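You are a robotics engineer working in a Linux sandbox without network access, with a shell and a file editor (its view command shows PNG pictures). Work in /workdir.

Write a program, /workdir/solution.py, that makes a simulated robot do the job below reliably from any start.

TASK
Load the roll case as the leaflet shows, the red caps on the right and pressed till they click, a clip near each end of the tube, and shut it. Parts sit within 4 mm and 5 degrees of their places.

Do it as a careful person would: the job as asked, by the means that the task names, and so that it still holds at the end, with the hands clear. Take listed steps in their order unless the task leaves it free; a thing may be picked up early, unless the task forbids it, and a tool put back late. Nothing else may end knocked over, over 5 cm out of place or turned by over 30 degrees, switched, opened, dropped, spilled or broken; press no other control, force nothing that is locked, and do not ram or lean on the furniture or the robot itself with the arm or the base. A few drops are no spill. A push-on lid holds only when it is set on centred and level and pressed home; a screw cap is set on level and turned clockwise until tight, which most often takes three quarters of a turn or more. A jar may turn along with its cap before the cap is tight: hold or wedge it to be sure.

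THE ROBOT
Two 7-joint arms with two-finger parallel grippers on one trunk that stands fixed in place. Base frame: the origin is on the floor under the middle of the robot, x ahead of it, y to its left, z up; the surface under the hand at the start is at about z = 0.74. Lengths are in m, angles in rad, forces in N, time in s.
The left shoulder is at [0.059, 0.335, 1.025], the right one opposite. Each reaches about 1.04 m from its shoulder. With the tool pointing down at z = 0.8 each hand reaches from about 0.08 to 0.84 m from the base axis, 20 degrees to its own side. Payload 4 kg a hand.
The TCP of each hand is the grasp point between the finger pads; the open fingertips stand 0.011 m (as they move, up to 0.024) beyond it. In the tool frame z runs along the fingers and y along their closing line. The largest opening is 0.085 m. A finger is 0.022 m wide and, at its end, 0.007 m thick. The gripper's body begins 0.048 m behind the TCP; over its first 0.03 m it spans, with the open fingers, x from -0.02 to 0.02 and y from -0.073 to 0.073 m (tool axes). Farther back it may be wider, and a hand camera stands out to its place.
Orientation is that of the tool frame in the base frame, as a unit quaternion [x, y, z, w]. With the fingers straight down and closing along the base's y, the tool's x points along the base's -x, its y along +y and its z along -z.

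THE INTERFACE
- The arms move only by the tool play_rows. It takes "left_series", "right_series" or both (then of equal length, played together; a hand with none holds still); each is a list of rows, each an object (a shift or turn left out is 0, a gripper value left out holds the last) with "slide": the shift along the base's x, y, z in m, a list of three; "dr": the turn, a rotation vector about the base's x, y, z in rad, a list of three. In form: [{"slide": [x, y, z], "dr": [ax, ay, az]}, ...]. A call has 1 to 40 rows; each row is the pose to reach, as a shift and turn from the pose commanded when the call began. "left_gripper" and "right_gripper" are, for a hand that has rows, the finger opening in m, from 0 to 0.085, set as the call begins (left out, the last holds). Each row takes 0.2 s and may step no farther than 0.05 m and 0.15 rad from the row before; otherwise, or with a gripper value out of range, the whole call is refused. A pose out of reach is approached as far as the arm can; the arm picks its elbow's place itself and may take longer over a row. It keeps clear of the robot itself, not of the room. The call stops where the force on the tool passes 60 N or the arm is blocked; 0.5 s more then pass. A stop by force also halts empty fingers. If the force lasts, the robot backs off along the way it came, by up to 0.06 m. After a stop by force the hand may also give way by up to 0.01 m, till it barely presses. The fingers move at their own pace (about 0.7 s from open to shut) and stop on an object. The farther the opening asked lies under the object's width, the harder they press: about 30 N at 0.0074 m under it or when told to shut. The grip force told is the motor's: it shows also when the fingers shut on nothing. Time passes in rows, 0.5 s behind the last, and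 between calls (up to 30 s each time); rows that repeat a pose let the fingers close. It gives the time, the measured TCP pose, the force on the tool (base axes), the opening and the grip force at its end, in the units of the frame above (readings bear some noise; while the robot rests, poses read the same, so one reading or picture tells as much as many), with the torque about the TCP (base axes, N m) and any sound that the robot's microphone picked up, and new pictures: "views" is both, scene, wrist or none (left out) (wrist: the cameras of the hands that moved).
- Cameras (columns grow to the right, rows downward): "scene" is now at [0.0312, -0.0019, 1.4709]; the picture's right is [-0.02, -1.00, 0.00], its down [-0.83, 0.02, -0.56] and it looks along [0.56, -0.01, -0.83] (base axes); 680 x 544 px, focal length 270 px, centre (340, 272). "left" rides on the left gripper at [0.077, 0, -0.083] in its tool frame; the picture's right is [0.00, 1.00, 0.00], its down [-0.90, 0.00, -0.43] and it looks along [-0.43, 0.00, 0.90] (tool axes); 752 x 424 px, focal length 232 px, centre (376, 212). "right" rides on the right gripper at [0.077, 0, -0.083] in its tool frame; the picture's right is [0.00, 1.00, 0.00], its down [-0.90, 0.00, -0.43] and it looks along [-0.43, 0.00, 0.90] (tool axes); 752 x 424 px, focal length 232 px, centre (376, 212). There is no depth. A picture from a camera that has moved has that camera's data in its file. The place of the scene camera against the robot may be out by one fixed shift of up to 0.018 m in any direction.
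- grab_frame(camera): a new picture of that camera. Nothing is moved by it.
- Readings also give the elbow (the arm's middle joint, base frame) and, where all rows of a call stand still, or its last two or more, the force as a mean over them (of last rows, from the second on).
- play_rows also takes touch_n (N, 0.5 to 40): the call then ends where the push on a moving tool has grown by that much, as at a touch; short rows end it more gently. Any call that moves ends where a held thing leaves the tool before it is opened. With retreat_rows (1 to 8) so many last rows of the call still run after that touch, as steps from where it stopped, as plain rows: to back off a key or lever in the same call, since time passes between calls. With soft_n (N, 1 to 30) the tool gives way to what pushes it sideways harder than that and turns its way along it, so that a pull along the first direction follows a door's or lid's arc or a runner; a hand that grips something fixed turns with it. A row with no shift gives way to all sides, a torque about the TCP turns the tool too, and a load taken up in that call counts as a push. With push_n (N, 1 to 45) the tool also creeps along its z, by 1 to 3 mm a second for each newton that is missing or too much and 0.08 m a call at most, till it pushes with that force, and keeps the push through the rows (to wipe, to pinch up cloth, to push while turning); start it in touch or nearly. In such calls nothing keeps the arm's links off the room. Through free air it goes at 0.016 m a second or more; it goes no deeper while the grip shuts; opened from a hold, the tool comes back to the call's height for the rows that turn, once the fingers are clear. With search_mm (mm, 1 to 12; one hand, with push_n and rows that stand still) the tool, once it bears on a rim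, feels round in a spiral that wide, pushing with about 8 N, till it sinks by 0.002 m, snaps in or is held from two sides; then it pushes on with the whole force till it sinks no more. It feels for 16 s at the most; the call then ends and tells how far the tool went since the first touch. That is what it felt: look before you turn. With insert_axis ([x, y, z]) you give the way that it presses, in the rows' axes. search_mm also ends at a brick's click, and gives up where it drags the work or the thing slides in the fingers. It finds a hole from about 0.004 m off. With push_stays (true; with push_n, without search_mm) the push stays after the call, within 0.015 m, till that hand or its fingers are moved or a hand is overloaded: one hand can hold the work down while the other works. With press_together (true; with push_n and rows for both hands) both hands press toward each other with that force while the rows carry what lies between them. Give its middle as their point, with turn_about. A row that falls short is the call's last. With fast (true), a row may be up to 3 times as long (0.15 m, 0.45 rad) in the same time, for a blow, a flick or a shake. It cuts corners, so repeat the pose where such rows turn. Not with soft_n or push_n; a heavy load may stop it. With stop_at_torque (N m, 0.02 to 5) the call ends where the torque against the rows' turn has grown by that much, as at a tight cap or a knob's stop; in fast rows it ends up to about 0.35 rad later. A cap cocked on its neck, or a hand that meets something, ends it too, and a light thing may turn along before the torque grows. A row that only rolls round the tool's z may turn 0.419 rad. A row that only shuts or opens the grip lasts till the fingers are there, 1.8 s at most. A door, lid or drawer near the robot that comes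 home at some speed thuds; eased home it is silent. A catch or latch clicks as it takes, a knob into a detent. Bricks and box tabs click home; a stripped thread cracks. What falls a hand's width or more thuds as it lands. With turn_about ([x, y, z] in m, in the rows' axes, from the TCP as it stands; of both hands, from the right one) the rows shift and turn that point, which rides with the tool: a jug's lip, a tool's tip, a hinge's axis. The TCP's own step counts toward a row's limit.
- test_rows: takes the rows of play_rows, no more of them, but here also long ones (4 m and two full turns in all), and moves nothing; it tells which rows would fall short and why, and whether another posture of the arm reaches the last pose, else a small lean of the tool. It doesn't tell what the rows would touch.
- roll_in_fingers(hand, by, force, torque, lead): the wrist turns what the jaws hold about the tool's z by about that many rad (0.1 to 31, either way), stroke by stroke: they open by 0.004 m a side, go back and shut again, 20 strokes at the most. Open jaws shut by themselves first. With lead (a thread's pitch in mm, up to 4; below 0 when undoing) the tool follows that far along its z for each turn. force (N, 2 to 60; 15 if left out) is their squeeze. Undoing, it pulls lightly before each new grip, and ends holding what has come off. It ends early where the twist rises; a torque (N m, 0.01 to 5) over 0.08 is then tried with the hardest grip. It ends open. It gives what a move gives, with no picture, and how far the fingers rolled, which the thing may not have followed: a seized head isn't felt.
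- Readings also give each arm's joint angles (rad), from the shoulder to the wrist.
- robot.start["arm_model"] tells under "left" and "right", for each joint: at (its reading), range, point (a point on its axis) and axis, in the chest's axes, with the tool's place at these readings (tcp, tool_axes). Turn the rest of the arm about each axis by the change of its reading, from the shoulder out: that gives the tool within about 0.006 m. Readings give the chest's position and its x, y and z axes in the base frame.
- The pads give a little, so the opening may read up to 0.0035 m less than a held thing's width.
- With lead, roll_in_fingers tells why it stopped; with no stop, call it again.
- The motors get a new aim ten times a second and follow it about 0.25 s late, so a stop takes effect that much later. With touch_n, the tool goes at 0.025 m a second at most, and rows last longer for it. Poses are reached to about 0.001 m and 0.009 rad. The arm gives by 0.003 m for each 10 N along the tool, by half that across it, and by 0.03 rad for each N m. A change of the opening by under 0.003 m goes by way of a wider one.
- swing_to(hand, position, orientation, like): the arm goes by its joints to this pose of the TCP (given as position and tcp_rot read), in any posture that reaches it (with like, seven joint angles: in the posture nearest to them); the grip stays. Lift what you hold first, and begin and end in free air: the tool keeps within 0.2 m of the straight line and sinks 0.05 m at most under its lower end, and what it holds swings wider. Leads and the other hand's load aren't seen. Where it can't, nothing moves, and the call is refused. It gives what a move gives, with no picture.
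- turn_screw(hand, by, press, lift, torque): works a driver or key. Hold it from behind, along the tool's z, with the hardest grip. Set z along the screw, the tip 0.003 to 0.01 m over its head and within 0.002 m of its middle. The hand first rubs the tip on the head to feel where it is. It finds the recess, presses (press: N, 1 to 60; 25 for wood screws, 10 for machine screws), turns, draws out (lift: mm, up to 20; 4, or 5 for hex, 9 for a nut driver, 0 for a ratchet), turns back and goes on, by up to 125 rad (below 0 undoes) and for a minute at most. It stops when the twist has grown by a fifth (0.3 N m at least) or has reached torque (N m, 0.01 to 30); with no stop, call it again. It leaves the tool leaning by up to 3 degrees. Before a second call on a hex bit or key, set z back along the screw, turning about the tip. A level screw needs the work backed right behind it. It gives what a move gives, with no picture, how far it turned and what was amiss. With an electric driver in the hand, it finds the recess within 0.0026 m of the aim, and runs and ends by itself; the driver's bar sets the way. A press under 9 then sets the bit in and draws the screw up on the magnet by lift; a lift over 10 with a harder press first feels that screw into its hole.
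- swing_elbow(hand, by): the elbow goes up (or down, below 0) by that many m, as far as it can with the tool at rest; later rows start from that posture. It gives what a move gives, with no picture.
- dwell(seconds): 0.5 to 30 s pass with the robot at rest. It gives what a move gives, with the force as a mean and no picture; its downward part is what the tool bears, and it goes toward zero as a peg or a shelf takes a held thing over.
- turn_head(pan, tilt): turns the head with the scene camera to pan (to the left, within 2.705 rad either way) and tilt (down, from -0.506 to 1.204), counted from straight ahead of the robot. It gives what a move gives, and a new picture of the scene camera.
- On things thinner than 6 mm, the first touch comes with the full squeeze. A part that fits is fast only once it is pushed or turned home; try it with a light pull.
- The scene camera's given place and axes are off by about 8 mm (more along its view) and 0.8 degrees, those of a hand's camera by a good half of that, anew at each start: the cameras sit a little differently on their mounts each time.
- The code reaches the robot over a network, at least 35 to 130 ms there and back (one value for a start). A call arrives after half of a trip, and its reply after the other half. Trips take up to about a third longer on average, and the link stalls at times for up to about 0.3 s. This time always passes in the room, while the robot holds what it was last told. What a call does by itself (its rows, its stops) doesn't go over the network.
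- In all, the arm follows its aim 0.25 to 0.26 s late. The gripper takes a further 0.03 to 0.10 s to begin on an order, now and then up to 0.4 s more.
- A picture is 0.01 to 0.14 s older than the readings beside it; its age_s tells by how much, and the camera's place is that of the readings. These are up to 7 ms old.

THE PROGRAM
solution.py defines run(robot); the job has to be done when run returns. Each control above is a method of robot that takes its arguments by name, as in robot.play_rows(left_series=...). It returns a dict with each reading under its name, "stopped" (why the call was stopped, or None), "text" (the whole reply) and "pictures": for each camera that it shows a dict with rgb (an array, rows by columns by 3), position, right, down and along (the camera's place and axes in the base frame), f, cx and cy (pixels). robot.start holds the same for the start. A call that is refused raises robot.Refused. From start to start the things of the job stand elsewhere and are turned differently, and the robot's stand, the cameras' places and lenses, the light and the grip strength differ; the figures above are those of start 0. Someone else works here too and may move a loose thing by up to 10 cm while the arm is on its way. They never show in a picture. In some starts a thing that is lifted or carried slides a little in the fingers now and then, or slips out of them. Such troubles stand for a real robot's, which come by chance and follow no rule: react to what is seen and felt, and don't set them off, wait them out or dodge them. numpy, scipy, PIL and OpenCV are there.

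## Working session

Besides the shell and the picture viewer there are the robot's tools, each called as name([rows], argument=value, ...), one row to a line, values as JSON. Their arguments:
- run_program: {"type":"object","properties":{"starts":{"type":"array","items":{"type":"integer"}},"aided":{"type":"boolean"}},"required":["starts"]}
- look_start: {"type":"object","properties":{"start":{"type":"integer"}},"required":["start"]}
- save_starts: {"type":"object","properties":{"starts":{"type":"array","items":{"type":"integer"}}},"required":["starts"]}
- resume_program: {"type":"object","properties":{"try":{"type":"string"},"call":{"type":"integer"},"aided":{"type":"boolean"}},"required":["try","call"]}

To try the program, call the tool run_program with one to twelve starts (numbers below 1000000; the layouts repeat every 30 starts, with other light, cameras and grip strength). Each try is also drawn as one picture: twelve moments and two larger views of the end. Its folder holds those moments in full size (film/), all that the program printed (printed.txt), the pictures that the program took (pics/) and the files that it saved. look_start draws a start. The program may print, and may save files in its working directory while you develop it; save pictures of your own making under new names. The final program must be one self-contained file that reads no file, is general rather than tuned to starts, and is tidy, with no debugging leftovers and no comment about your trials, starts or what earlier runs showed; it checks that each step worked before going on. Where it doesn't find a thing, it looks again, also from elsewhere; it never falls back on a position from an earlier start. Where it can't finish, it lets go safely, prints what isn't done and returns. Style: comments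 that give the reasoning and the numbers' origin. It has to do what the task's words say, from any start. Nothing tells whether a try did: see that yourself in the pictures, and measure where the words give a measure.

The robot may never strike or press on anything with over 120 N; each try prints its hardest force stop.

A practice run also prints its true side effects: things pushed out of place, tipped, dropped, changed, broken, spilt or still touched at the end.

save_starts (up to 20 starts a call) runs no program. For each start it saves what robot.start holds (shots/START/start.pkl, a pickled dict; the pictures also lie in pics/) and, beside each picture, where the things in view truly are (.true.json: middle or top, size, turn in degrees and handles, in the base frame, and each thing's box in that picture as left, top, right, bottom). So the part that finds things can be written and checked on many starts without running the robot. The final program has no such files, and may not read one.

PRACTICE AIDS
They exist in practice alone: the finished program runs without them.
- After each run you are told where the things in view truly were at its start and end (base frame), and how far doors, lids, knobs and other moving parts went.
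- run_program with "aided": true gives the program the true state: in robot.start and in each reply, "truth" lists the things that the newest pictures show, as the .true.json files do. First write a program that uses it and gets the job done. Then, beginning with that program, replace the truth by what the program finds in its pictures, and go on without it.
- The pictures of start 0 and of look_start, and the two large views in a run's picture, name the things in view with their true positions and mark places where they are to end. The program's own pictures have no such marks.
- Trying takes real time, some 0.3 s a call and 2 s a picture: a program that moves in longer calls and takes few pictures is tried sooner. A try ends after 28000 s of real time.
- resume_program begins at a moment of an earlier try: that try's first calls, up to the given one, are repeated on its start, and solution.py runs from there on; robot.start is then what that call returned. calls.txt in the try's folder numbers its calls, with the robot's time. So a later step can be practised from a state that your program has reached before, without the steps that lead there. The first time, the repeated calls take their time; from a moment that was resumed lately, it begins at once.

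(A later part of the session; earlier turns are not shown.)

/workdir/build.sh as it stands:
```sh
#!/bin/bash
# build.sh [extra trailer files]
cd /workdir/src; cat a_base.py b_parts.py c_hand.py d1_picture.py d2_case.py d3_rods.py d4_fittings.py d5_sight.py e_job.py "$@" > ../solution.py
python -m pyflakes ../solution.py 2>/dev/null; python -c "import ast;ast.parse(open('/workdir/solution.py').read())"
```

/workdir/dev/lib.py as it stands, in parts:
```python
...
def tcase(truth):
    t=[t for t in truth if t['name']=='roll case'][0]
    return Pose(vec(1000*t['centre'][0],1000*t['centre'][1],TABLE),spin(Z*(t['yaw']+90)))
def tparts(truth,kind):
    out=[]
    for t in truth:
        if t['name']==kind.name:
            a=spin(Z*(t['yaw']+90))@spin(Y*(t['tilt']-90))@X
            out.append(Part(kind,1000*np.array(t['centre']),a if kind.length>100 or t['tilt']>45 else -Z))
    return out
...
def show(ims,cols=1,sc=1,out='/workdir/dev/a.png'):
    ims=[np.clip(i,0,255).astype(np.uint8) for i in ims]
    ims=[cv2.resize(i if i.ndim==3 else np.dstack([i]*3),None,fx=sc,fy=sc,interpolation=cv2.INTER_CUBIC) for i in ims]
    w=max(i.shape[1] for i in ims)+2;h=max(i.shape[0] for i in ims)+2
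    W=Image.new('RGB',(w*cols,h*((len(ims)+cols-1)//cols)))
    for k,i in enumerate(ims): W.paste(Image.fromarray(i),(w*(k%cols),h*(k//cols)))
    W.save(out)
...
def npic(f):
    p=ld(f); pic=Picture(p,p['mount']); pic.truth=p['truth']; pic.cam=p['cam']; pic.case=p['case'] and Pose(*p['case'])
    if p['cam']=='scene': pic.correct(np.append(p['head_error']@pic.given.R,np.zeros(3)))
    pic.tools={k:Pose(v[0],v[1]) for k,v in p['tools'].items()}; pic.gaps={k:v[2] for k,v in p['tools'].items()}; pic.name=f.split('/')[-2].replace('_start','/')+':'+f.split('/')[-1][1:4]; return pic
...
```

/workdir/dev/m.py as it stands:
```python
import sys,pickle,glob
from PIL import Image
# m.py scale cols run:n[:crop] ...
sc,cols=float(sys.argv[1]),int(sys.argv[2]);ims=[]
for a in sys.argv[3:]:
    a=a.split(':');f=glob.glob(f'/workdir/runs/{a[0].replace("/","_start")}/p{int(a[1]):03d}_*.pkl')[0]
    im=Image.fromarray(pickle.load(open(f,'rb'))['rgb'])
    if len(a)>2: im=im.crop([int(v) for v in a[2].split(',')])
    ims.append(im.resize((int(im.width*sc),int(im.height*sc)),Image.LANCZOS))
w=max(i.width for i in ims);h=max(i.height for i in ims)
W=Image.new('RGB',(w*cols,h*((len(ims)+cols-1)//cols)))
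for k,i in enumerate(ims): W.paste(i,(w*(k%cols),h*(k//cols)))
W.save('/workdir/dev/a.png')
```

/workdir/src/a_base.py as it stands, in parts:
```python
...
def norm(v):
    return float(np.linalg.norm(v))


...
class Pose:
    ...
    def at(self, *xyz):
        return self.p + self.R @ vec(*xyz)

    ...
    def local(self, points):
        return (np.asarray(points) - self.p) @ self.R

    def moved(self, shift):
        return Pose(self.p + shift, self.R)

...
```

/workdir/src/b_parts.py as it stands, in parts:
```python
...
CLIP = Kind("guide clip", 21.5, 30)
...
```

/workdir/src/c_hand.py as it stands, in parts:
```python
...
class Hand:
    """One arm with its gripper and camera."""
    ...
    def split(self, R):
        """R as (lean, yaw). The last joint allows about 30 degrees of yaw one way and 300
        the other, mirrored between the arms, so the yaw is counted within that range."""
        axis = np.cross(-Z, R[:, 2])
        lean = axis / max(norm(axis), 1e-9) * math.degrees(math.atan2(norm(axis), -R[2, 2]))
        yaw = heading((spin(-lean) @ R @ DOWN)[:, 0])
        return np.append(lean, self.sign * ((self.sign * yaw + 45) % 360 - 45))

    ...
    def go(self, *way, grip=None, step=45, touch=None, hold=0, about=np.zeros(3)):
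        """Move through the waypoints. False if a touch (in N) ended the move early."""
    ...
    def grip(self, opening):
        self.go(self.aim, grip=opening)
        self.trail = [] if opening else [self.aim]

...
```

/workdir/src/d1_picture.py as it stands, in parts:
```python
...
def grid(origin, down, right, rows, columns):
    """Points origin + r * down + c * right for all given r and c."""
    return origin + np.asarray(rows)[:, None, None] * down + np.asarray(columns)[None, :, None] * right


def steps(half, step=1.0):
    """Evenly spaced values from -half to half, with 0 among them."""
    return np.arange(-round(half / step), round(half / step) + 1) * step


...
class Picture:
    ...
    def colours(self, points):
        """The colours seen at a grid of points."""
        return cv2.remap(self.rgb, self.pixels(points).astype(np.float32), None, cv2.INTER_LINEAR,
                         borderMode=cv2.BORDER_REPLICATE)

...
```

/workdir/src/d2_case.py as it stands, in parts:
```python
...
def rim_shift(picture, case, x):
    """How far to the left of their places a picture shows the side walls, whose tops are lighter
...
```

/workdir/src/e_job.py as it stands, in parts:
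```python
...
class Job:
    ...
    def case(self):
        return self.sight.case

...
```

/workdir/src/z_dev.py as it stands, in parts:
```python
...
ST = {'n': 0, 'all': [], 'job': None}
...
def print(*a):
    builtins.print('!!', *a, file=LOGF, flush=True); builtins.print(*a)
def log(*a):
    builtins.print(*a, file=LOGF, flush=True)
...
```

```bash
cd /workdir; grep -n -B7 -A3 '!!' runs/037_start95/log.txt | cut -c1-200; grep -n 'SEE fitting' runs/037_start95/log.txt runs/037_start91/log.txt| cut -c1-200
```

```text
626-r #624  787.0 [ 318. -154.  803.] F[0.4, -0.6, 0.7] g37.0 q[0.2, 0.9, -1.0, 2.1, 1.0, 1.3, -0.1] s44
627-r #625  787.9 [ 320. -153.  802.] F[-0.1, 0.5, -0.7] g37.0 q[0.2, 0.9, -1.0, 2.1, 1.0, 1.2, -0.1] s44
628-r #626  788.9 [ 320. -153.  803.] F[-0.2, 0.5, 0.6] g37.0 q[0.2, 0.9, -1.0, 2.1, 1.0, 1.3, -0.1] s44
629-r #627  789.8 [ 320. -154.  803.] F[-0.9, 0.0, 0.3] g37.0 q[0.2, 0.9, -1.0, 2.1, 1.0, 1.3, -0.1] s44
630-  pic 63 right confirm
631-r #629  791.4 [ 320. -159.  789.] F[-1.0, 0.6, 0.6] g37.0 q[0.2, 0.9, -1.0, 2.1, 1.1, 1.2, -0.2] s43 stopped in row 1 (right hand): the force on the tool changed by as much as was asked; the comma
632-r #630  792.2 [ 322. -159.  791.] F[-0.7, -0.6, 0.6] g37.0 q[0.2, 0.9, -1.0, 2.1, 1.1, 1.2, -0.1] s44
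633:!! the fingers met something above the spindle cap
634-STEP withdraw right # 630
635-r #631  793.1 [ 321. -159.  791.] F[-1.3, -0.6, -0.3] g45.6 q[0.2, 0.9, -1.0, 2.1, 1.1, 1.2, -0.1] s44
636-r #632  794.1 [ 316. -140.  837.] F[0.6, 0.0, -0.4] g45.6 q[0.2, 0.8, -1.1, 2.0, 0.9, 1.3, -0.1] s43
runs/037_start95/log.txt:621:SEE fitting spindle cap [ 322.1 -168.1  751.4] [-0. -0. -1.] err [ 0.1 -0.1  1.4] 1.14
runs/037_start95/log.txt:659:SEE fitting spindle cap [ 321.9 -168.1  751.6] [-0. -0. -1.] err [-0.1 -0.1  1.6] 1.11
runs/037_start95/log.txt:710:SEE fitting spindle cap [327.5 -59.3 755.8] [-0. -0. -1.] err [-0.5 -0.3  1.8] 1.05
runs/037_start95/log.txt:764:SEE fitting spindle cap [305.9  17.7 755. ] [-0. -0. -1.] err [-0.1  0.7  1. ] 1.0
runs/037_start95/log.txt:881:SEE fitting guide clip [307.  113.1 758.5] [-0. -0. -1.] err [ 1.   0.1 -0.5] 1.23
runs/037_start95/log.txt:984:SEE fitting guide clip [306.5  67.2 759.1] [-0. -0. -1.] err [0.5 0.2 0.1] 1.24
runs/037_start91/log.txt:654:SEE fitting spindle cap [ 383.4 -227.3  749.1] [-0. -0. -1.] err [ 0.4 -0.3 -0.9] 1.2
runs/037_start91/log.txt:710:SEE fitting spindle cap [ 355.1 -120.7  752.5] [-0. -0. -1.] err [ 0.1 -0.7 -1.5] 1.22
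runs/037_start91/log.txt:769:SEE fitting spindle cap [356.5 -72.8 753.1] [-0. -0. -1.] err [ 0.5 -0.8 -0.9] 1.22
runs/037_start91/log.txt:808:SEE fitting spindle cap [366.7 -25.8 753.4] [-0. -0. -1.] err [ 0.7  0.2 -0.6] 1.19
runs/037_start91/log.txt:934:SEE fitting guide clip [312.4  98.3 755. ] [-0. -0. -1.] err [ 0.4  0.3 -0. ] 1.05
runs/037_start91/log.txt:1043:SEE fitting guide clip [339.5  11.3 759.8] [-0. -0. -1.] err [-0.5  0.3  0.8] 1.16
```

```bash
cd /workdir; python - <<'E'
import glob,re,numpy as np
np.set_printoptions(precision=2,suppress=True,linewidth=170)
S={};E={};C=[]
for f in sorted(glob.glob('runs/03[4-7]_*/log.txt')):
    step='';first=True
    for l in open(f):
        if l.startswith('STEP'): step=l.split()[1]
        m=re.match(r'SEE laid (.*?) \[(.*?)\] err \[(.*?)\] (\S+)',l)
        if m:
            k=(m[1],step=='centre_rolls'); S.setdefault(k,[]).append(float(m[4])); E.setdefault(k,[]).append([float(v) for v in m[3].split()])
        m=re.match(r'SEE clips \[(.*?)\] true \[(.*?)\]',l)
        if m and f[5:8]>='036':
            a=sorted(float(v) for v in m[1].split()); b=sorted(float(v) for v in m[2].split(',') if v)
            if len(a)==len(b)==2: C.append(np.subtract(a,b))
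            else: print(f,l)
for k in S: e=np.array(E[k]); print(k,len(e),'score',np.percentile(S[k],[0,5,50]),'err y',e[:,1].mean().round(2),e[:,1].std().round(2),abs(e[:,1]).max())
C=np.array(C); print(len(C),C.mean(0),C.std(0),C.min(0),C.max(0))
E
```

```text
('parchment roll', False) 45 score [3.3 3.8 4.6] err y -0.27 0.55 1.4
('aluminium foil roll', False) 49 score [3.3 3.5 4.5] err y 0.1 0.59 2.0
('clear film roll', False) 52 score [5.1 5.6 6.1] err y 0.33 0.56 2.6
('guide tube', False) 91 score [1.5 2.7 3.6] err y 0.87 2.61 11.9
('parchment roll', True) 103 score [3.7 3.9 4.7] err y -0.22 0.53 2.6
('aluminium foil roll', True) 103 score [3.8 4.3 4.9] err y 0.15 0.48 1.4
('clear film roll', True) 103 score [4.9 5.6 6.2] err y 0.15 0.48 1.3
54 [0.09 0.96] [0.61 0.83] [-1.1 -0.4] [1.7 2.8]
```

```bash
cd /workdir; python - <<'E'
exec(open('/workdir/dev/lib.py').read())
ims=[]
for r in ('037_start91','037_start93','037_start98'):
    for f in sorted(glob.glob(f'/workdir/runs/{r}/p*_right_laid.pkl')):
        p=npic(f)
        if p.case.local(p.eye.p)[0]<-60 and int(p.name[-3:])>90:
            c=p.case; print(p.name,c.local(p.eye.p),'rim',[round(rim_shift(p,c,x),2) for x in (-70,-60,-15,0)], 'case err',c.local(tcase(p.truth).p),[c.local(q.p).round(1) for q in tparts(p.truth,CLIP)])
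            ims.append(p.colours(grid(c.at(-80,0,55),-c.R[:,0],-c.R[:,1],steps(35,.35),steps(175,.35)))); break
show(ims,1,1)
E
```

```text
037/91:103 [-119.51   -1.91  267.14] rim [np.float64(-1.65), np.float64(-1.66), np.float64(-1.68), np.float64(-1.62)] case err [ 0.94 -0.9   0.  ] [array([ -87.8, -113.9,   51. ]), array([-89.1, 112.7,  51. ])]
037/93:104 [-118.82    2.47  262.85] rim [np.float64(-0.33), np.float64(-0.27), np.float64(-0.01), np.float64(-0.04)] case err [-0.37 -0.6   0.  ] [array([ -89.5, -117.1,   51. ]), array([-90.1, 112. ,  51. ])]
037/98:097 [-119.49    4.11  262.19] rim [np.float64(-1.21), np.float64(-1.11), np.float64(-0.88), np.float64(-0.81)] case err [-0.33 -0.29  0.  ] [array([ -88.5, -113.6,   51. ]), array([-90.3, 111.6,  51. ])]
```

View /workdir/dev/a.png

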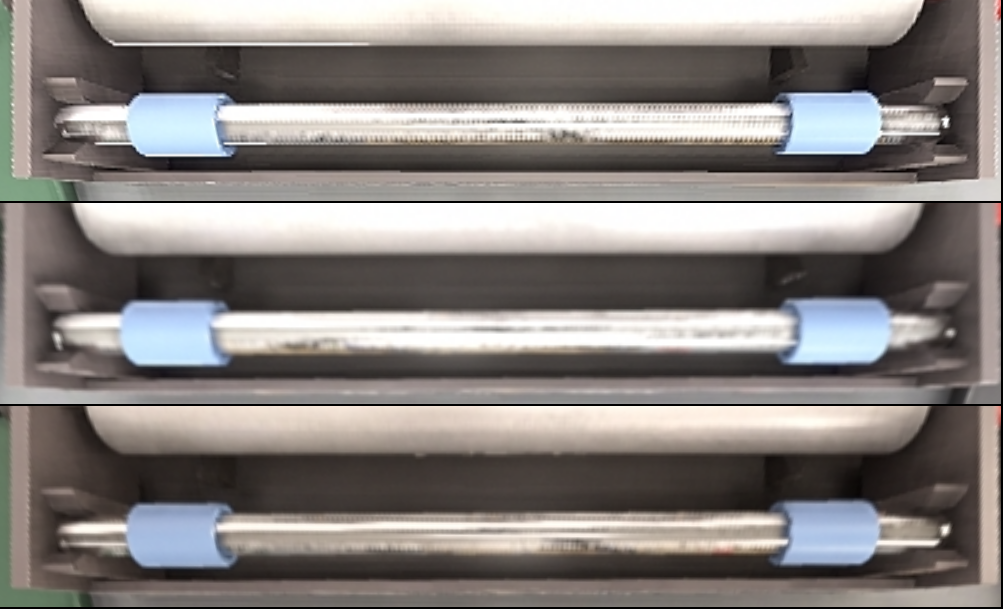

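```bash
cd /workdir; python - <<'E'
import glob,ast,numpy as np
np.set_printoptions(precision=2,suppress=True,linewidth=170)
R=[];S=[];T=[];names=[]
for d in sorted(glob.glob('runs/03[67]_start*')):
    A={}
    for l in open(d+'/log.txt'):
        if l.startswith('AT '): k,v=l[3:].split(' [',1); A[k]=ast.literal_eval('['+v)
    r=np.array([A[k][0] for k in ('parchment roll','aluminium foil roll','clear film roll')])-[[79,0,36.5],[21,0,36.5],[-37,0,36.5]]
    s=np.array(sorted(A['roll spindle'])[::-1])-[[79,0,44],[21,0,44],[-37,0,44]]
    R.append(r);S.append(s);names.append(d[-2:])
R=np.array(R);S=np.array(S)
print('rolls mean',R.mean(0),'std',R.std(0),sep='\n'); print('spindles',S.mean(0),S.std(0),sep='\n')
D=np.linalg.norm(R,axis=2); print(np.sort(D.ravel())[-8:]); 
for i,j in np.argwhere(D>2.3): print(names[i],j,R[i,j],S[i,j])
E
cat start0/pics/000_scene.json | head -c 1500; ls start0/pics
```

```text
rolls mean
[[ 0.37  0.67  0.21]
 [ 0.05  0.37  0.17]
 [-0.24  0.48  0.25]]
std
[[0.88 1.03 0.45]
 [0.78 0.86 0.47]
 [0.82 0.97 0.43]]
spindles
[[ 0.13  0.54  0.  ]
 [ 0.26  0.6   0.  ]
 [-0.    0.55  0.  ]]
[[0.4  0.66 0.  ]
 [0.35 0.71 0.  ]
 [0.51 0.4  0.  ]]
[2.11 2.12 2.3  2.3  2.39 2.46 2.55 2.6 ]
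83 0 [2.1 0.8 0.5] [0.1 1.1 0. ]
90 2 [1.2 1.9 0.5] [0.2 1.  0. ]
91 0 [-0.7 -2.4  0.5] [ 0.8 -0.   0. ]
98 2 [ 0.2 -2.4  0.5] [ 0.8 -0.2  0. ]
99 1 [-1.2  2.   0.5] [-0.2  1.   0. ]
99 2 [-1.3  2.2  0.5] [-0.4  1.2  0. ]
{"position": [0.0312, -0.0019, 1.4709], "right": [-0.0217, -0.9998, 0.0], "down": [-0.8268, 0.018, -0.5622], "along": [0.5621, -0.0122, -0.827], "f": 269.5, "cx": 340.0, "cy": 272.0, "age_s": 0.036}000_left.json
000_left.png
000_right.json
000_right.png
000_scene.json
000_scene.png
```

```bash
cd /workdir; cat runs/03[1-7]_*/log.txt | grep '^!!' | cut -c1-90 | sort | uniq -c | sort -rn | head -30; grep -c "left the tool" runs/03[1-7]_*/log.txt | grep -v ':0'; grep -c "thud" runs/03[1-7]_*/log.txt | grep -v ':0' | head -60 | tr '\n' ' '
```

```text
     25 !! no guide clip is in sight
     23 !! out of the left hand's reach
      6 !! the spindle did not slide through the roll
      6 !! no guide tube is in sight
      4 !! the right hand stopped short: stopped in row 1 (right hand): the held thing left the to
      4 !! the fingers met something above the spindle cap
      4 !! a clip is not seen on the tube
      3 !! the lid did not click shut
      3 !! the fingers missed the guide clip
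      3 !! Not done: put the clips on the tube and lay it in; set the clips' places; centre the ro
      2 !! the tube did not go down into its pockets
      2 !! the spindle cap has been moved
      2 !! the clip is not on the tube
      2 !! Not done: set the clips' places; centre the rolls; shut the lid
      1 !! the roll spindle is not seen in the left hand
      1 !! the left hand stopped short: out of reach
      1 !! the guide tube is not seen in the right hand
      1 !! the fingers missed the roll spindle
      1 !! the fingers met something above the guide clip
      1 !! the case has been moved
      1 !! the cap did not click
      1 !! row 1 steps farther than a row can; nothing moved
      1 !! p(*arguments)
      1 !! no roll spindle is in sight
      1 !! Not done: thread its spindle; push it home; lay the clear film roll in; thread its spin
      1 !! Not done: shut the lid
      1 !! Not done: put the clips on the tube and lay it in; set the clips' places; shut the lid
      1 !! Not done: cap the spindle of the clear film roll; put the clips on the tube and lay it 
runs/034_start63/log.txt:2
runs/034_start65/log.txt:4
runs/034_start67/log.txt:2
runs/035_start69/log.txt:1
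runs/031_start6/log.txt:1 runs/035_start70/log.txt:1 runs/036_start81/log.txt:1 
```

```bash
cd /workdir; cat > src/z_drop.py <<'E'

# ======== development only: let things fall, to practise the recovery
_lift = Hand.lift
def lift(self, *way):
    rng = ST.setdefault('rng', np.random.default_rng(int(abs(self.robot.start['left_position'][0]) * 1e4) + int(abs(self.robot.start['right_position'][1]) * 1e4)))
    if not ST.get('just') and rng.random() < 0.3:
        ST['just'] = True
        h, gap = rng.choice([20, 40, 70]), self.gap
        self.go(self.aim.moved(Z * h))
        print('DROP', round(gap), 'from', h)
        self.trail = []
        self.grip(gap + 12); self.go(self.aim.moved(Z * 25)); self.grip(0)
    else:
        ST['just'] = False
    _lift(self, *way)
Hand.lift = lift
E
./build.sh z_dev.py z_drop.py; rm -rf runs/02[0-9]_*/p*.pkl
```

```text
(no output)
```

run_program(starts=[100,101,102,103,104,105,106,107,108,109], aided=true)

```text
start 100: the program ran to its end; ended at 1817 s after 1492 calls; force stops 0; side effects: none; picture: runs/038_start100/film.png
truly, at the start (base frame, m): roll case middle [0.46, 0.016, 0.774], turned -80.0 degrees; clear film roll middle [0.376, 0.346, 0.762], turned -95.0 degrees; aluminium foil roll middle [0.371, 0.276, 0.762], turned -95.0 degrees; parchment roll middle [0.382, 0.416, 0.763], turned -95.0 degrees; roll spindle middle [0.4, -0.219, 0.764], turned -90.0 degrees; roll spindle middle [0.4, -0.267, 0.764], turned -90.0 degrees; roll spindle middle [0.4, -0.315, 0.764], turned -90.0 degrees; guide tube middle [0.4, -0.363, 0.764], turned -90.0 degrees; guide clip middle [0.263, 0.136, 0.759], turned -94.0 degrees; guide clip middle [0.259, 0.09, 0.759], turned -94.0 degrees; spindle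 cap middle [0.256, 0.04, 0.754], turned 86.0 degrees; spindle cap middle [0.273, -0.026, 0.754], turned 104.0 degrees; spindle cap middle [0.278, -0.147, 0.75], turned -163.0 degrees; roll case lid middle [0.616, 0.044, 0.917], turned to 112.0 degrees (shut 0.0, open 112.0); spindle tray middle [0.4, -0.29, 0.752], turned -90.0 degrees; roll tray middle [0.376, 0.346, 0.745], turned -95.0 degrees
truly, at the end (base frame, m): roll case middle [0.461, 0.012, 0.774], turned -80.0 degrees; clear film roll middle [0.424, 0.006, 0.776], turned 10.0 degrees; aluminium foil roll middle [0.482, 0.017, 0.777], turned 10.0 degrees; parchment roll middle [0.537, 0.026, 0.777], turned 10.0 degrees; roll spindle middle [0.538, 0.027, 0.784], turned -170.0 degrees; roll spindle middle [0.481, 0.016, 0.784], turned -170.0 degrees; roll spindle middle [0.424, 0.006, 0.784], turned -170.0 degrees; guide tube middle [0.373, -0.004, 0.792], turned -170.0 degrees; guide clip middle [0.393, -0.115, 0.791], turned -170.0 degrees; guide clip middle [0.353, 0.106, 0.791], turned 10.0 degrees; spindle cap middle [0.455, -0.164, 0.784], turned -170.0 degrees; spindle cap middle [0.513, -0.154, 0.784], turned -170.0 degrees; spindle cap middle [0.569, -0.144, 0.784], turned -170.0 degrees; red tea towel middle [0.308, -0.702, 0.758]; blue dish cloth middle [0.54, -0.698, 0.759]; roll tray middle [0.376, 0.346, 0.745], turned -95.0 degrees
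truly, parts that move: roll case lid turns from 0 (shut) to 112 (open) degrees: 112 at the start, -0 to 112 on the way, -0 at the end
DROP 38 from 70
the left hand has lost what it held

start 101: the program ran to its end; ended at 1713 s after 1409 calls; force stops 0; side effects: none; picture: runs/038_start101/film.png
truly, at the start (base frame, m): roll case middle [0.56, 0.047, 0.774], turned -94.0 degrees; clear film roll middle [0.488, 0.353, 0.762], turned -91.0 degrees; aluminium foil roll middle [0.487, 0.283, 0.762], turned -91.0 degrees; parchment roll middle [0.49, 0.423, 0.763], turned -91.0 degrees; roll spindle middle [0.51, -0.222, 0.764], turned -82.0 degrees; roll spindle middle [0.517, -0.269, 0.764], turned -82.0 degrees; roll spindle middle [0.523, -0.317, 0.764], turned -82.0 degrees; guide tube middle [0.53, -0.364, 0.764], turned -82.0 degrees; guide clip middle [0.364, 0.194, 0.755], turned 33.0 degrees; guide clip middle [0.361, 0.071, 0.759], turned -90.0 degrees; spindle cap middle [0.361, 0.021, 0.754], turned 90.0 degrees; spindle cap middle [0.3, -0.021, 0.75], turned -76.0 degrees; spindle cap middle [0.286, -0.119, 0.75], turned -27.0 degrees; roll case lid middle [0.718, 0.035, 0.917], turned to 112.0 degrees (shut 0.0, open 112.0); roll tray middle [0.488, 0.353, 0.745], turned -91.0 degrees; fittings tray middle [0.361, 0.021, 0.745], turned -90.0 degrees
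truly, at the end (base frame, m): roll case middle [0.56, 0.047, 0.774], turned -94.0 degrees; clear film roll middle [0.523, 0.05, 0.777], turned -4.0 degrees; aluminium foil roll middle [0.581, 0.047, 0.776], turned -4.0 degrees; parchment roll middle [0.639, 0.041, 0.776], turned -4.0 degrees; roll spindle middle [0.639, 0.042, 0.784], turned 176.0 degrees; roll spindle middle [0.581, 0.046, 0.784], turned 176.0 degrees; roll spindle middle [0.523, 0.05, 0.784], turned 176.0 degrees; guide tube middle [0.47, 0.052, 0.792], turned 176.0 degrees; guide clip middle [0.462, -0.059, 0.791], turned -4.0 degrees; guide clip middle [0.479, 0.166, 0.791], turned -4.0 degrees; spindle cap middle [0.51, -0.122, 0.784], turned -4.0 degrees; spindle cap middle [0.569, -0.127, 0.784], turned -4.0 degrees; spindle cap middle [0.626, -0.131, 0.784], turned -4.0 degrees; red tea towel middle [0.408, -0.702, 0.758]; blue dish cloth middle [0.64, -0.697, 0.759]; roll tray middle [0.488, 0.353, 0.745], turned -91.0 degrees
truly, parts that move: roll case lid turns from 0 (shut) to 112 (open) degrees: 112 at the start, -0 to 112 on the way, -0 at the end
DROP 38 from 70
the left hand has lost what it held
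DROP 12 from 20
the left hand has lost what it held
the spindle cap has been moved
DROP 26 from 40
the right hand has lost what it held
DROP 20 from 20
the left hand has lost what it held
DROP 22 from 70
the left hand has lost what it held

start 102: the program ran to its end; ended at 1535 s after 1195 calls; force stops 0; side effects: none; picture: runs/038_start102/film.png
truly, at the start (base frame, m): roll case middle [0.599, 0.002, 0.774], turned -91.0 degrees; clear film roll middle [0.55, 0.3, 0.762], turned -90.0 degrees; aluminium foil roll middle [0.55, 0.23, 0.762], turned -90.0 degrees; parchment roll middle [0.55, 0.37, 0.763], turned -90.0 degrees; roll spindle middle [0.551, -0.245, 0.764], turned -85.0 degrees; roll spindle middle [0.555, -0.293, 0.764], turned -85.0 degrees; roll spindle middle [0.56, -0.341, 0.764], turned -85.0 degrees; guide tube middle [0.564, -0.389, 0.764], turned -85.0 degrees; guide clip middle [0.394, 0.156, 0.755], turned 45.0 degrees; guide clip middle [0.4, 0.078, 0.759], turned -36.0 degrees; spindle cap middle [0.418, -0.031, 0.754], turned 88.0 degrees; spindle cap middle [0.416, -0.079, 0.754], turned 88.0 degrees; spindle cap middle [0.343, -0.122, 0.75], turned 27.0 degrees; fittings tray middle [0.418, -0.031, 0.745], turned -92.0 degrees; roll tray middle [0.55, 0.3, 0.745], turned -90.0 degrees; roll case lid middle [0.757, -0.002, 0.917], turned to 112.0 degrees (shut 0.0, open 112.0)
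truly, at the end (base frame, m): roll case middle [0.599, 0.002, 0.774], turned -91.0 degrees; clear film roll middle [0.561, 0.004, 0.777], turned -1.0 degrees; aluminium foil roll middle [0.62, 0.002, 0.776], turned -1.0 degrees; parchment roll middle [0.677, 0.001, 0.776], turned -1.0 degrees; roll spindle middle [0.678, 0.0, 0.784], turned 179.0 degrees; roll spindle middle [0.62, 0.002, 0.784], turned 179.0 degrees; roll spindle middle [0.562, 0.003, 0.784], turned 179.0 degrees; guide tube middle [0.51, 0.003, 0.792], turned 179.0 degrees; guide clip middle [0.507, -0.111, 0.791], turned 179.0 degrees; guide clip middle [0.513, 0.115, 0.791], turned -1.0 degrees; spindle cap middle [0.559, -0.169, 0.784], turned 179.0 degrees; spindle cap middle [0.616, -0.171, 0.784], turned -1.0 degrees; spindle cap middle [0.674, -0.173, 0.784], turned 179.0 degrees; red tea towel middle [0.458, -0.752, 0.758]; blue dish cloth middle [0.69, -0.747, 0.759]
truly, parts that move: roll case lid turns from 0 (shut) to 112 (open) degrees: 112 at the start, -0 to 112 on the way, -0 at the end
DROP 11 from 40
the left hand has lost what it held
the spindle cap has been moved
DROP 26 from 70
the right hand has lost what it held

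start 103: the program ran to its end; ended at 1099 s after 893 calls; force stops 0; side effects: none; picture: runs/038_start103/film.png
truly, at the start (base frame, m): roll case middle [0.501, 0.022, 0.774], turned -91.0 degrees; clear film roll middle [0.427, 0.355, 0.762], turned -83.0 degrees; aluminium foil roll middle [0.436, 0.285, 0.762], turned -83.0 degrees; parchment roll middle [0.418, 0.424, 0.763], turned -83.0 degrees; roll spindle middle [0.47, -0.202, 0.764], turned -90.0 degrees; roll spindle middle [0.471, -0.25, 0.764], turned -90.0 degrees; roll spindle middle [0.471, -0.298, 0.764], turned -90.0 degrees; guide tube middle [0.471, -0.346, 0.764], turned -90.0 degrees; guide clip middle [0.256, 0.162, 0.755], turned -149.0 degrees; guide clip middle [0.311, 0.106, 0.759], turned -86.0 degrees; spindle cap middle [0.243, 0.049, 0.75], turned -145.0 degrees; spindle cap middle [0.318, 0.008, 0.754], turned 94.0 degrees; spindle cap middle [0.246, -0.142, 0.75], turned -21.0 degrees; roll case lid middle [0.66, 0.019, 0.917], turned to 112.0 degrees (shut 0.0, open 112.0); roll tray middle [0.427, 0.355, 0.745], turned -83.0 degrees; roll case leaflet middle [0.768, 0.315, 0.873], turned -90.0 degrees
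truly, at the end (base frame, m): roll case middle [0.501, 0.022, 0.774], turned -91.0 degrees; clear film roll middle [0.427, 0.355, 0.762], turned -83.0 degrees; aluminium foil roll middle [0.436, 0.285, 0.762], turned -83.0 degrees; parchment roll middle [0.418, 0.424, 0.763], turned -83.0 degrees; roll spindle middle [0.47, -0.202, 0.764], turned -90.0 degrees; roll spindle middle [0.471, -0.25, 0.764], turned -90.0 degrees; roll spindle middle [0.471, -0.298, 0.764], turned -90.0 degrees; guide tube middle [0.471, -0.346, 0.764], turned -90.0 degrees; guide clip middle [0.256, 0.162, 0.755], turned -149.0 degrees; guide clip middle [0.311, 0.106, 0.759], turned -86.0 degrees; spindle cap middle [0.243, 0.049, 0.75], turned -145.0 degrees; spindle cap middle [0.318, 0.008, 0.754], turned 94.0 degrees; spindle cap middle [0.246, -0.142, 0.75], turned -21.0 degrees; red tea towel middle [0.358, -0.702, 0.758]; blue dish cloth middle [0.59, -0.697, 0.759]; roll tray middle [0.427, 0.355, 0.745], turned -83.0 degrees
truly, parts that move: roll case lid turns from 0 (shut) to 112 (open) degrees: 112 at the start, 112 to 112 on the way, 112 at the end
no parchment roll is in sight
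no parchment roll is in sight
no parchment roll is in sight
no parchment roll is in sight
Not done: lay the parchment roll in; thread its spindle; push it home; lay the aluminium foil roll in; thread its spindle; push it home; lay the clear film roll in; thread its spindle; push it home; cap the spindle of the parchment roll; cap the spindle of the aluminium foil roll; cap the spindle of the clear film roll; put the clips on the tube and lay it in; set the clips' places; centre the rolls; shut the lid

start 104: the program ran to its end; ended at 1227 s after 961 calls; force stops 0; side effects: none; picture: runs/038_start104/film.png
truly, at the start (base frame, m): roll case middle [0.626, 0.025, 0.774], turned -102.0 degrees; clear film roll middle [0.572, 0.342, 0.762], turned -89.0 degrees; aluminium foil roll middle [0.573, 0.272, 0.762], turned -89.0 degrees; parchment roll middle [0.571, 0.412, 0.763], turned -89.0 degrees; roll spindle middle [0.551, -0.216, 0.764], turned -92.0 degrees; roll spindle middle [0.55, -0.264, 0.764], turned -92.0 degrees; roll spindle middle [0.548, -0.312, 0.764], turned -92.0 degrees; guide tube middle [0.547, -0.36, 0.764], turned -92.0 degrees; guide clip middle [0.361, 0.18, 0.755], turned 28.0 degrees; guide clip middle [0.431, 0.057, 0.759], turned -150.0 degrees; spindle cap middle [0.408, 0.012, 0.754], turned 91.0 degrees; spindle cap middle [0.409, -0.036, 0.754], turned 91.0 degrees; spindle cap middle [0.34, -0.101, 0.75], turned 89.0 degrees; spindle tray middle [0.549, -0.287, 0.752], turned -92.0 degrees; fittings tray middle [0.408, 0.012, 0.745], turned -89.0 degrees; roll case lid middle [0.781, -0.009, 0.917], turned to 112.0 degrees (shut 0.0, open 112.0)
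truly, at the end (base frame, m): roll case middle [0.627, 0.027, 0.774], turned -103.0 degrees; clear film roll middle [0.59, 0.031, 0.776], turned -13.0 degrees; aluminium foil roll middle [0.648, 0.018, 0.776], turned -13.0 degrees; parchment roll middle [0.707, 0.01, 0.777], turned -13.0 degrees; roll spindle middle [0.649, 0.025, 0.784], turned 167.0 degrees; roll spindle middle [0.59, 0.033, 0.784], turned 167.0 degrees; guide tube middle [0.547, -0.361, 0.764], turned -91.0 degrees; guide clip middle [0.361, 0.18, 0.755], turned 28.0 degrees; guide clip middle [0.431, 0.057, 0.759], turned -150.0 degrees; spindle cap middle [0.408, 0.012, 0.754], turned 91.0 degrees; spindle cap middle [0.414, -0.018, 0.757], turned 143.0 degrees; spindle cap middle [0.668, -0.159, 0.784], turned 167.0 degrees; red tea towel middle [0.458, -0.702, 0.758]; blue dish cloth middle [0.69, -0.698, 0.759]
truly, parts that move: roll case lid turns from 0 (shut) to 112 (open) degrees: 112 at the start, 112 to 112 on the way, 112 at the end
DROP 37 from 70
the left hand has lost what it held
DROP 26 from 20
the right hand has lost what it held
DROP 26 from 70
the right hand has lost what it held
the cap did not click
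the cap did not click
the fingers met something above the spindle cap
Not done: cap the spindle of the aluminium foil roll; cap the spindle of the clear film roll; put the clips on the tube and lay it in; set the clips' places; centre the rolls; shut the lid

start 105: the program ran to its end; ended at 1487 s after 1139 calls; force stops 0; side effects: none; picture: runs/038_start105/film.png
truly, at the start (base frame, m): roll case middle [0.567, 0.083, 0.774], turned -81.0 degrees; clear film roll middle [0.475, 0.389, 0.762], turned -91.0 degrees; aluminium foil roll middle [0.474, 0.319, 0.762], turned -91.0 degrees; parchment roll middle [0.475, 0.459, 0.763], turned -91.0 degrees; roll spindle middle [0.5, -0.169, 0.764], turned -90.0 degrees; roll spindle middle [0.5, -0.217, 0.764], turned -90.0 degrees; roll spindle middle [0.5, -0.265, 0.764], turned -90.0 degrees; guide tube middle [0.5, -0.313, 0.764], turned -90.0 degrees; guide clip middle [0.34, 0.186, 0.759], turned 13.0 degrees; guide clip middle [0.364, 0.122, 0.759], turned -86.0 degrees; spindle cap middle [0.298, 0.041, 0.75], turned 66.0 degrees; spindle cap middle [0.353, -0.026, 0.754], turned -180.0 degrees; spindle cap middle [0.365, -0.098, 0.75], turned 116.0 degrees; roll case lid middle [0.723, 0.11, 0.917], turned to 112.0 degrees (shut 0.0, open 112.0); roll tray middle [0.475, 0.389, 0.745], turned -91.0 degrees; fittings tray middle [0.367, 0.072, 0.745], turned -86.0 degrees
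truly, at the end (base frame, m): roll case middle [0.567, 0.083, 0.774], turned -81.0 degrees; clear film roll middle [0.53, 0.078, 0.777], turned 10.0 degrees; aluminium foil roll middle [0.588, 0.088, 0.776], turned 10.0 degrees; parchment roll middle [0.646, 0.098, 0.776], turned 9.0 degrees; roll spindle middle [0.645, 0.098, 0.784], turned -171.0 degrees; roll spindle middle [0.588, 0.088, 0.784], turned -170.0 degrees; roll spindle middle [0.531, 0.078, 0.784], turned -170.0 degrees; guide tube middle [0.479, 0.068, 0.792], turned -171.0 degrees; guide clip middle [0.46, 0.18, 0.791], turned -171.0 degrees; guide clip middle [0.497, -0.043, 0.791], turned 9.0 degrees; spindle cap middle [0.559, -0.092, 0.784], turned -170.0 degrees; spindle cap middle [0.616, -0.083, 0.784], turned -170.0 degrees; spindle cap middle [0.674, -0.073, 0.784], turned 9.0 degrees; red tea towel middle [0.408, -0.652, 0.758]; blue dish cloth middle [0.64, -0.648, 0.759]; roll tray middle [0.475, 0.389, 0.745], turned -91.0 degrees
truly, parts that move: roll case lid turns from 0 (shut) to 112 (open) degrees: 112 at the start, -0 to 112 on the way, -0 at the end
DROP 36 from 70
the left hand has lost what it held
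DROP 26 from 20
the right hand has lost what it held
DROP 26 from 40
the right hand has lost what it held

start 106: the program ran to its end; ended at 1562 s after 1206 calls; force stops 0; side effects: none; picture: runs/038_start106/film.png
truly, at the start (base frame, m): roll case middle [0.603, 0.051, 0.774], turned -91.0 degrees; clear film roll middle [0.546, 0.381, 0.762], turned -84.0 degrees; aluminium foil roll middle [0.554, 0.311, 0.762], turned -84.0 degrees; parchment roll middle [0.539, 0.451, 0.763], turned -84.0 degrees; roll spindle middle [0.55, -0.169, 0.764], turned -90.0 degrees; roll spindle middle [0.55, -0.217, 0.764], turned -90.0 degrees; roll spindle middle [0.55, -0.265, 0.764], turned -90.0 degrees; guide tube middle [0.55, -0.313, 0.764], turned -90.0 degrees; guide clip middle [0.404, 0.166, 0.759], turned -91.0 degrees; guide clip middle [0.404, 0.12, 0.759], turned -91.0 degrees; spindle cap middle [0.403, 0.07, 0.754], turned 89.0 degrees; spindle cap middle [0.422, 0.02, 0.754], turned 81.0 degrees; spindle cap middle [0.382, -0.102, 0.75], turned -176.0 degrees; spindle tray middle [0.55, -0.24, 0.752], turned -90.0 degrees; roll case lid middle [0.762, 0.048, 0.917], turned to 112.0 degrees (shut 0.0, open 112.0); fittings tray middle [0.403, 0.07, 0.745], turned -91.0 degrees
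truly, at the end (base frame, m): roll case middle [0.603, 0.051, 0.774], turned -91.0 degrees; clear film roll middle [0.567, 0.054, 0.777], turned -1.0 degrees; aluminium foil roll middle [0.626, 0.052, 0.777], turned -1.0 degrees; parchment roll middle [0.683, 0.05, 0.776], turned -1.0 degrees; roll spindle middle [0.682, 0.051, 0.784], turned 179.0 degrees; roll spindle middle [0.625, 0.052, 0.784], turned 179.0 degrees; roll spindle middle [0.567, 0.053, 0.784], turned 179.0 degrees; guide tube middle [0.514, 0.053, 0.792], turned 179.0 degrees; guide clip middle [0.512, -0.06, 0.791], turned 179.0 degrees; guide clip middle [0.517, 0.167, 0.791], turned -1.0 degrees; spindle cap middle [0.563, -0.12, 0.784], turned -1.0 degrees; spindle cap middle [0.621, -0.121, 0.784], turned -1.0 degrees; spindle cap middle [0.679, -0.122, 0.784], turned 179.0 degrees; red tea towel middle [0.458, -0.652, 0.758]; roll tray middle [0.546, 0.381, 0.745], turned -84.0 degrees; blue dish cloth middle [0.69, -0.648, 0.759]
truly, parts that move: roll case lid turns from 0 (shut) to 112 (open) degrees: 112 at the start, -0 to 112 on the way, -0 at the end
DROP 38 from 20
the left hand has lost what it held
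DROP 11 from 70
the left hand has lost what it held
DROP 26 from 20
the right hand has lost what it held
DROP 21 from 40
the left hand has lost what it held

start 107: the program ran to its end; ended at 176 s after 153 calls; force stops 0; side effects: none; picture: runs/038_start107/film.png
truly, at the start (base frame, m): roll case middle [0.563, 0.007, 0.774], turned -88.0 degrees; clear film roll middle [0.553, 0.302, 0.762], turned -89.0 degrees; aluminium foil roll middle [0.554, 0.232, 0.762], turned -89.0 degrees; parchment roll middle [0.553, 0.372, 0.763], turned -89.0 degrees; roll spindle middle [0.523, -0.266, 0.764], turned -87.0 degrees; roll spindle middle [0.526, -0.313, 0.764], turned -87.0 degrees; roll spindle middle [0.528, -0.361, 0.764], turned -87.0 degrees; guide tube middle [0.531, -0.409, 0.764], turned -87.0 degrees; guide clip middle [0.3, 0.176, 0.755], turned -30.0 degrees; guide clip middle [0.287, 0.071, 0.755], turned 163.0 degrees; spindle cap middle [0.36, -0.015, 0.754], turned 88.0 degrees; spindle cap middle [0.358, -0.062, 0.754], turned 88.0 degrees; spindle cap middle [0.362, -0.128, 0.754], turned -151.0 degrees; roll case lid middle [0.721, 0.012, 0.917], turned to 112.0 degrees (shut 0.0, open 112.0); spindle tray middle [0.527, -0.337, 0.752], turned -87.0 degrees; roll tray middle [0.553, 0.302, 0.745], turned -89.0 degrees
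truly, at the end (base frame, m): roll case middle [0.563, 0.007, 0.774], turned -88.0 degrees; clear film roll middle [0.553, 0.302, 0.762], turned -89.0 degrees; aluminium foil roll middle [0.554, 0.232, 0.762], turned -89.0 degrees; parchment roll middle [0.553, 0.372, 0.763], turned -89.0 degrees; roll spindle middle [0.523, -0.266, 0.764], turned -87.0 degrees; roll spindle middle [0.526, -0.313, 0.764], turned -87.0 degrees; roll spindle middle [0.528, -0.361, 0.764], turned -87.0 degrees; guide tube middle [0.531, -0.409, 0.764], turned -87.0 degrees; guide clip middle [0.3, 0.176, 0.755], turned -30.0 degrees; guide clip middle [0.287, 0.071, 0.755], turned 163.0 degrees; spindle cap middle [0.36, -0.015, 0.754], turned 88.0 degrees; spindle cap middle [0.358, -0.062, 0.754], turned 88.0 degrees; spindle cap middle [0.362, -0.128, 0.754], turned -151.0 degrees; red tea towel middle [0.408, -0.752, 0.758]; blue dish cloth middle [0.64, -0.748, 0.759]; spindle tray middle [0.527, -0.337, 0.752], turned -87.0 degrees
truly, parts that move: roll case lid turns from 0 (shut) to 112 (open) degrees: 112 at the start, 112 to 112 on the way, 112 at the end
the right camera cannot read the case's print
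the right camera cannot read the case's print
the right camera cannot read the case's print
the right camera cannot read the case's print
Not done: find the case; lay the parchment roll in; thread its spindle; push it home; lay the aluminium foil roll in; thread its spindle; push it home; lay the clear film roll in; thread its spindle; push it home; cap the spindle of the parchment roll; cap the spindle of the aluminium foil roll; cap the spindle of the clear film roll; put the clips on the tube and lay it in; set the clips' places; centre the rolls; shut the lid

start 108: the program ran to its end; ended at 1133 s after 894 calls; force stops 0; side effects: wd cap2 is still touched; picture: runs/038_start108/film.png
truly, at the start (base frame, m): roll case middle [0.624, -0.037, 0.774], turned -86.0 degrees; clear film roll middle [0.573, 0.298, 0.762], turned -90.0 degrees; aluminium foil roll middle [0.573, 0.228, 0.762], turned -90.0 degrees; parchment roll middle [0.573, 0.368, 0.763], turned -90.0 degrees; roll spindle middle [0.545, -0.267, 0.764], turned -90.0 degrees; roll spindle middle [0.545, -0.315, 0.764], turned -90.0 degrees; roll spindle middle [0.545, -0.363, 0.764], turned -90.0 degrees; guide tube middle [0.545, -0.411, 0.764], turned -90.0 degrees; guide clip middle [0.408, 0.151, 0.755], turned -162.0 degrees; guide clip middle [0.405, 0.03, 0.759], turned -90.0 degrees; spindle cap middle [0.405, -0.02, 0.754], turned 90.0 degrees; spindle cap middle [0.405, -0.068, 0.754], turned 90.0 degrees; spindle cap middle [0.369, -0.187, 0.75], turned -178.0 degrees; spindle tray middle [0.545, -0.339, 0.752], turned -90.0 degrees; roll tray middle [0.573, 0.298, 0.745], turned -90.0 degrees; roll case lid middle [0.782, -0.027, 0.917], turned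 to 112.0 degrees (shut 0.0, open 112.0)
truly, at the end (base frame, m): roll case middle [0.624, -0.037, 0.774], turned -86.0 degrees; clear film roll middle [0.587, -0.041, 0.777], turned 4.0 degrees; aluminium foil roll middle [0.644, -0.035, 0.777], turned 4.0 degrees; parchment roll middle [0.704, -0.031, 0.777], turned 4.0 degrees; roll spindle middle [0.702, -0.031, 0.784], turned -176.0 degrees; roll spindle middle [0.645, -0.035, 0.784], turned -176.0 degrees; roll spindle middle [0.587, -0.042, 0.784], turned -176.0 degrees; guide tube middle [0.545, -0.411, 0.764], turned -90.0 degrees; guide clip middle [0.408, 0.151, 0.755], turned -162.0 degrees; guide clip middle [0.405, 0.03, 0.759], turned -90.0 degrees; spindle cap middle [0.656, -0.208, 0.784], turned -175.0 degrees; spindle cap middle [0.713, -0.204, 0.784], turned -176.0 degrees; spindle cap middle [0.082, -0.142, 0.059], turned -2.0 degrees; red tea towel middle [0.458, -0.752, 0.758]; spindle tray middle [0.545, -0.339, 0.752], turned -90.0 degrees; blue dish cloth middle [0.69, -0.748, 0.759]
truly, parts that move: roll case lid turns from 0 (shut) to 112 (open) degrees: 112 at the start, 112 to 112 on the way, 112 at the end
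DROP 37 from 40
the left hand has lost what it held
DROP 36 from 20
the left hand has lost what it held
DROP 26 from 70
the right hand has lost what it held
no spindle cap is in sight
no spindle cap is in sight
no spindle cap is in sight
no spindle cap is in sight
Not done: cap the spindle of the clear film roll; put the clips on the tube and lay it in; set the clips' places; centre the rolls; shut the lid

start 109: the program ran to its end; ended at 1472 s after 1179 calls; force stops 0; side effects: none; picture: runs/038_start109/film.png
truly, at the start (base frame, m): roll case middle [0.536, -0.006, 0.774], turned -85.0 degrees; clear film roll middle [0.479, 0.296, 0.762], turned -90.0 degrees; aluminium foil roll middle [0.479, 0.226, 0.762], turned -90.0 degrees; parchment roll middle [0.48, 0.366, 0.763], turned -90.0 degrees; roll spindle middle [0.554, -0.257, 0.764], turned -92.0 degrees; roll spindle middle [0.552, -0.305, 0.764], turned -92.0 degrees; roll spindle middle [0.55, -0.353, 0.764], turned -92.0 degrees; guide tube middle [0.548, -0.401, 0.764], turned -92.0 degrees; guide clip middle [0.335, 0.129, 0.755], turned 8.0 degrees; guide clip middle [0.342, 0.021, 0.759], turned -94.0 degrees; spindle cap middle [0.339, -0.029, 0.754], turned 86.0 degrees; spindle cap middle [0.336, -0.077, 0.754], turned 86.0 degrees; spindle cap middle [0.314, -0.123, 0.754], turned 7.0 degrees; roll case lid middle [0.694, 0.007, 0.917], turned to 112.0 degrees (shut 0.0, open 112.0); roll tray middle [0.479, 0.296, 0.745], turned -90.0 degrees; fittings tray middle [0.339, -0.029, 0.745], turned -94.0 degrees
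truly, at the end (base frame, m): roll case middle [0.536, -0.006, 0.774], turned -85.0 degrees; clear film roll middle [0.498, -0.007, 0.777], turned 4.0 degrees; aluminium foil roll middle [0.557, -0.004, 0.777], turned 4.0 degrees; parchment roll middle [0.615, 0.001, 0.777], turned 4.0 degrees; roll spindle middle [0.614, 0.0, 0.784], turned -176.0 degrees; roll spindle middle [0.557, -0.003, 0.784], turned -176.0 degrees; roll spindle middle [0.499, -0.008, 0.784], turned -176.0 degrees; guide tube middle [0.446, -0.014, 0.792], turned -175.0 degrees; guide clip middle [0.456, -0.128, 0.791], turned -175.0 degrees; guide clip middle [0.437, 0.099, 0.791], turned -175.0 degrees; spindle cap middle [0.512, -0.181, 0.784], turned 4.0 degrees; spindle cap middle [0.57, -0.176, 0.784], turned -176.0 degrees; spindle cap middle [0.628, -0.173, 0.784], turned 4.0 degrees; red tea towel middle [0.408, -0.752, 0.758]; blue dish cloth middle [0.64, -0.748, 0.759]; spindle tray middle [0.551, -0.333, 0.752], turned -92.0 degrees
truly, parts that move: roll case lid turns from 0 (shut) to 112 (open) degrees: 112 at the start, -0 to 112 on the way, -0 at the end
DROP 38 from 40
the left hand has lost what it held
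DROP 12 from 20
the left hand has lost what it held
DROP 21 from 70
the left hand has lost what it held
```

```bash
cd /workdir; ls runs/038_start103/*.pkl | sed -n 14,20p; ls runs/038_start107/*.pkl | head -10; python dev/m.py 0.8 2 038/103:16 038/103:17 038/107:3 038/107:4 038/107:5 038/107:7
```

```text
runs/038_start103/p014_scene_followcase.pkl
runs/038_start103/p015_scene_rod.pkl
runs/038_start103/p016_left_rodamong.pkl
runs/038_start103/p017_left_rodamong.pkl
runs/038_start103/p018_scene_rod.pkl
runs/038_start103/p019_left_rodamong.pkl
runs/038_start103/p020_left_rodamong.pkl
runs/038_start107/p001_scene_survey.pkl
runs/038_start107/p002_scene_survey.pkl
runs/038_start107/p003_right_viewsofprint.pkl
runs/038_start107/p004_right_viewsofprint.pkl
runs/038_start107/p005_right_viewsofprint.pkl
runs/038_start107/p006_right_viewsofprint.pkl
runs/038_start107/p007_right_viewsofprint.pkl
runs/038_start107/p008_scene_followcase.pkl
runs/038_start107/p009_scene_survey.pkl
runs/038_start107/p010_scene_survey.pkl
```

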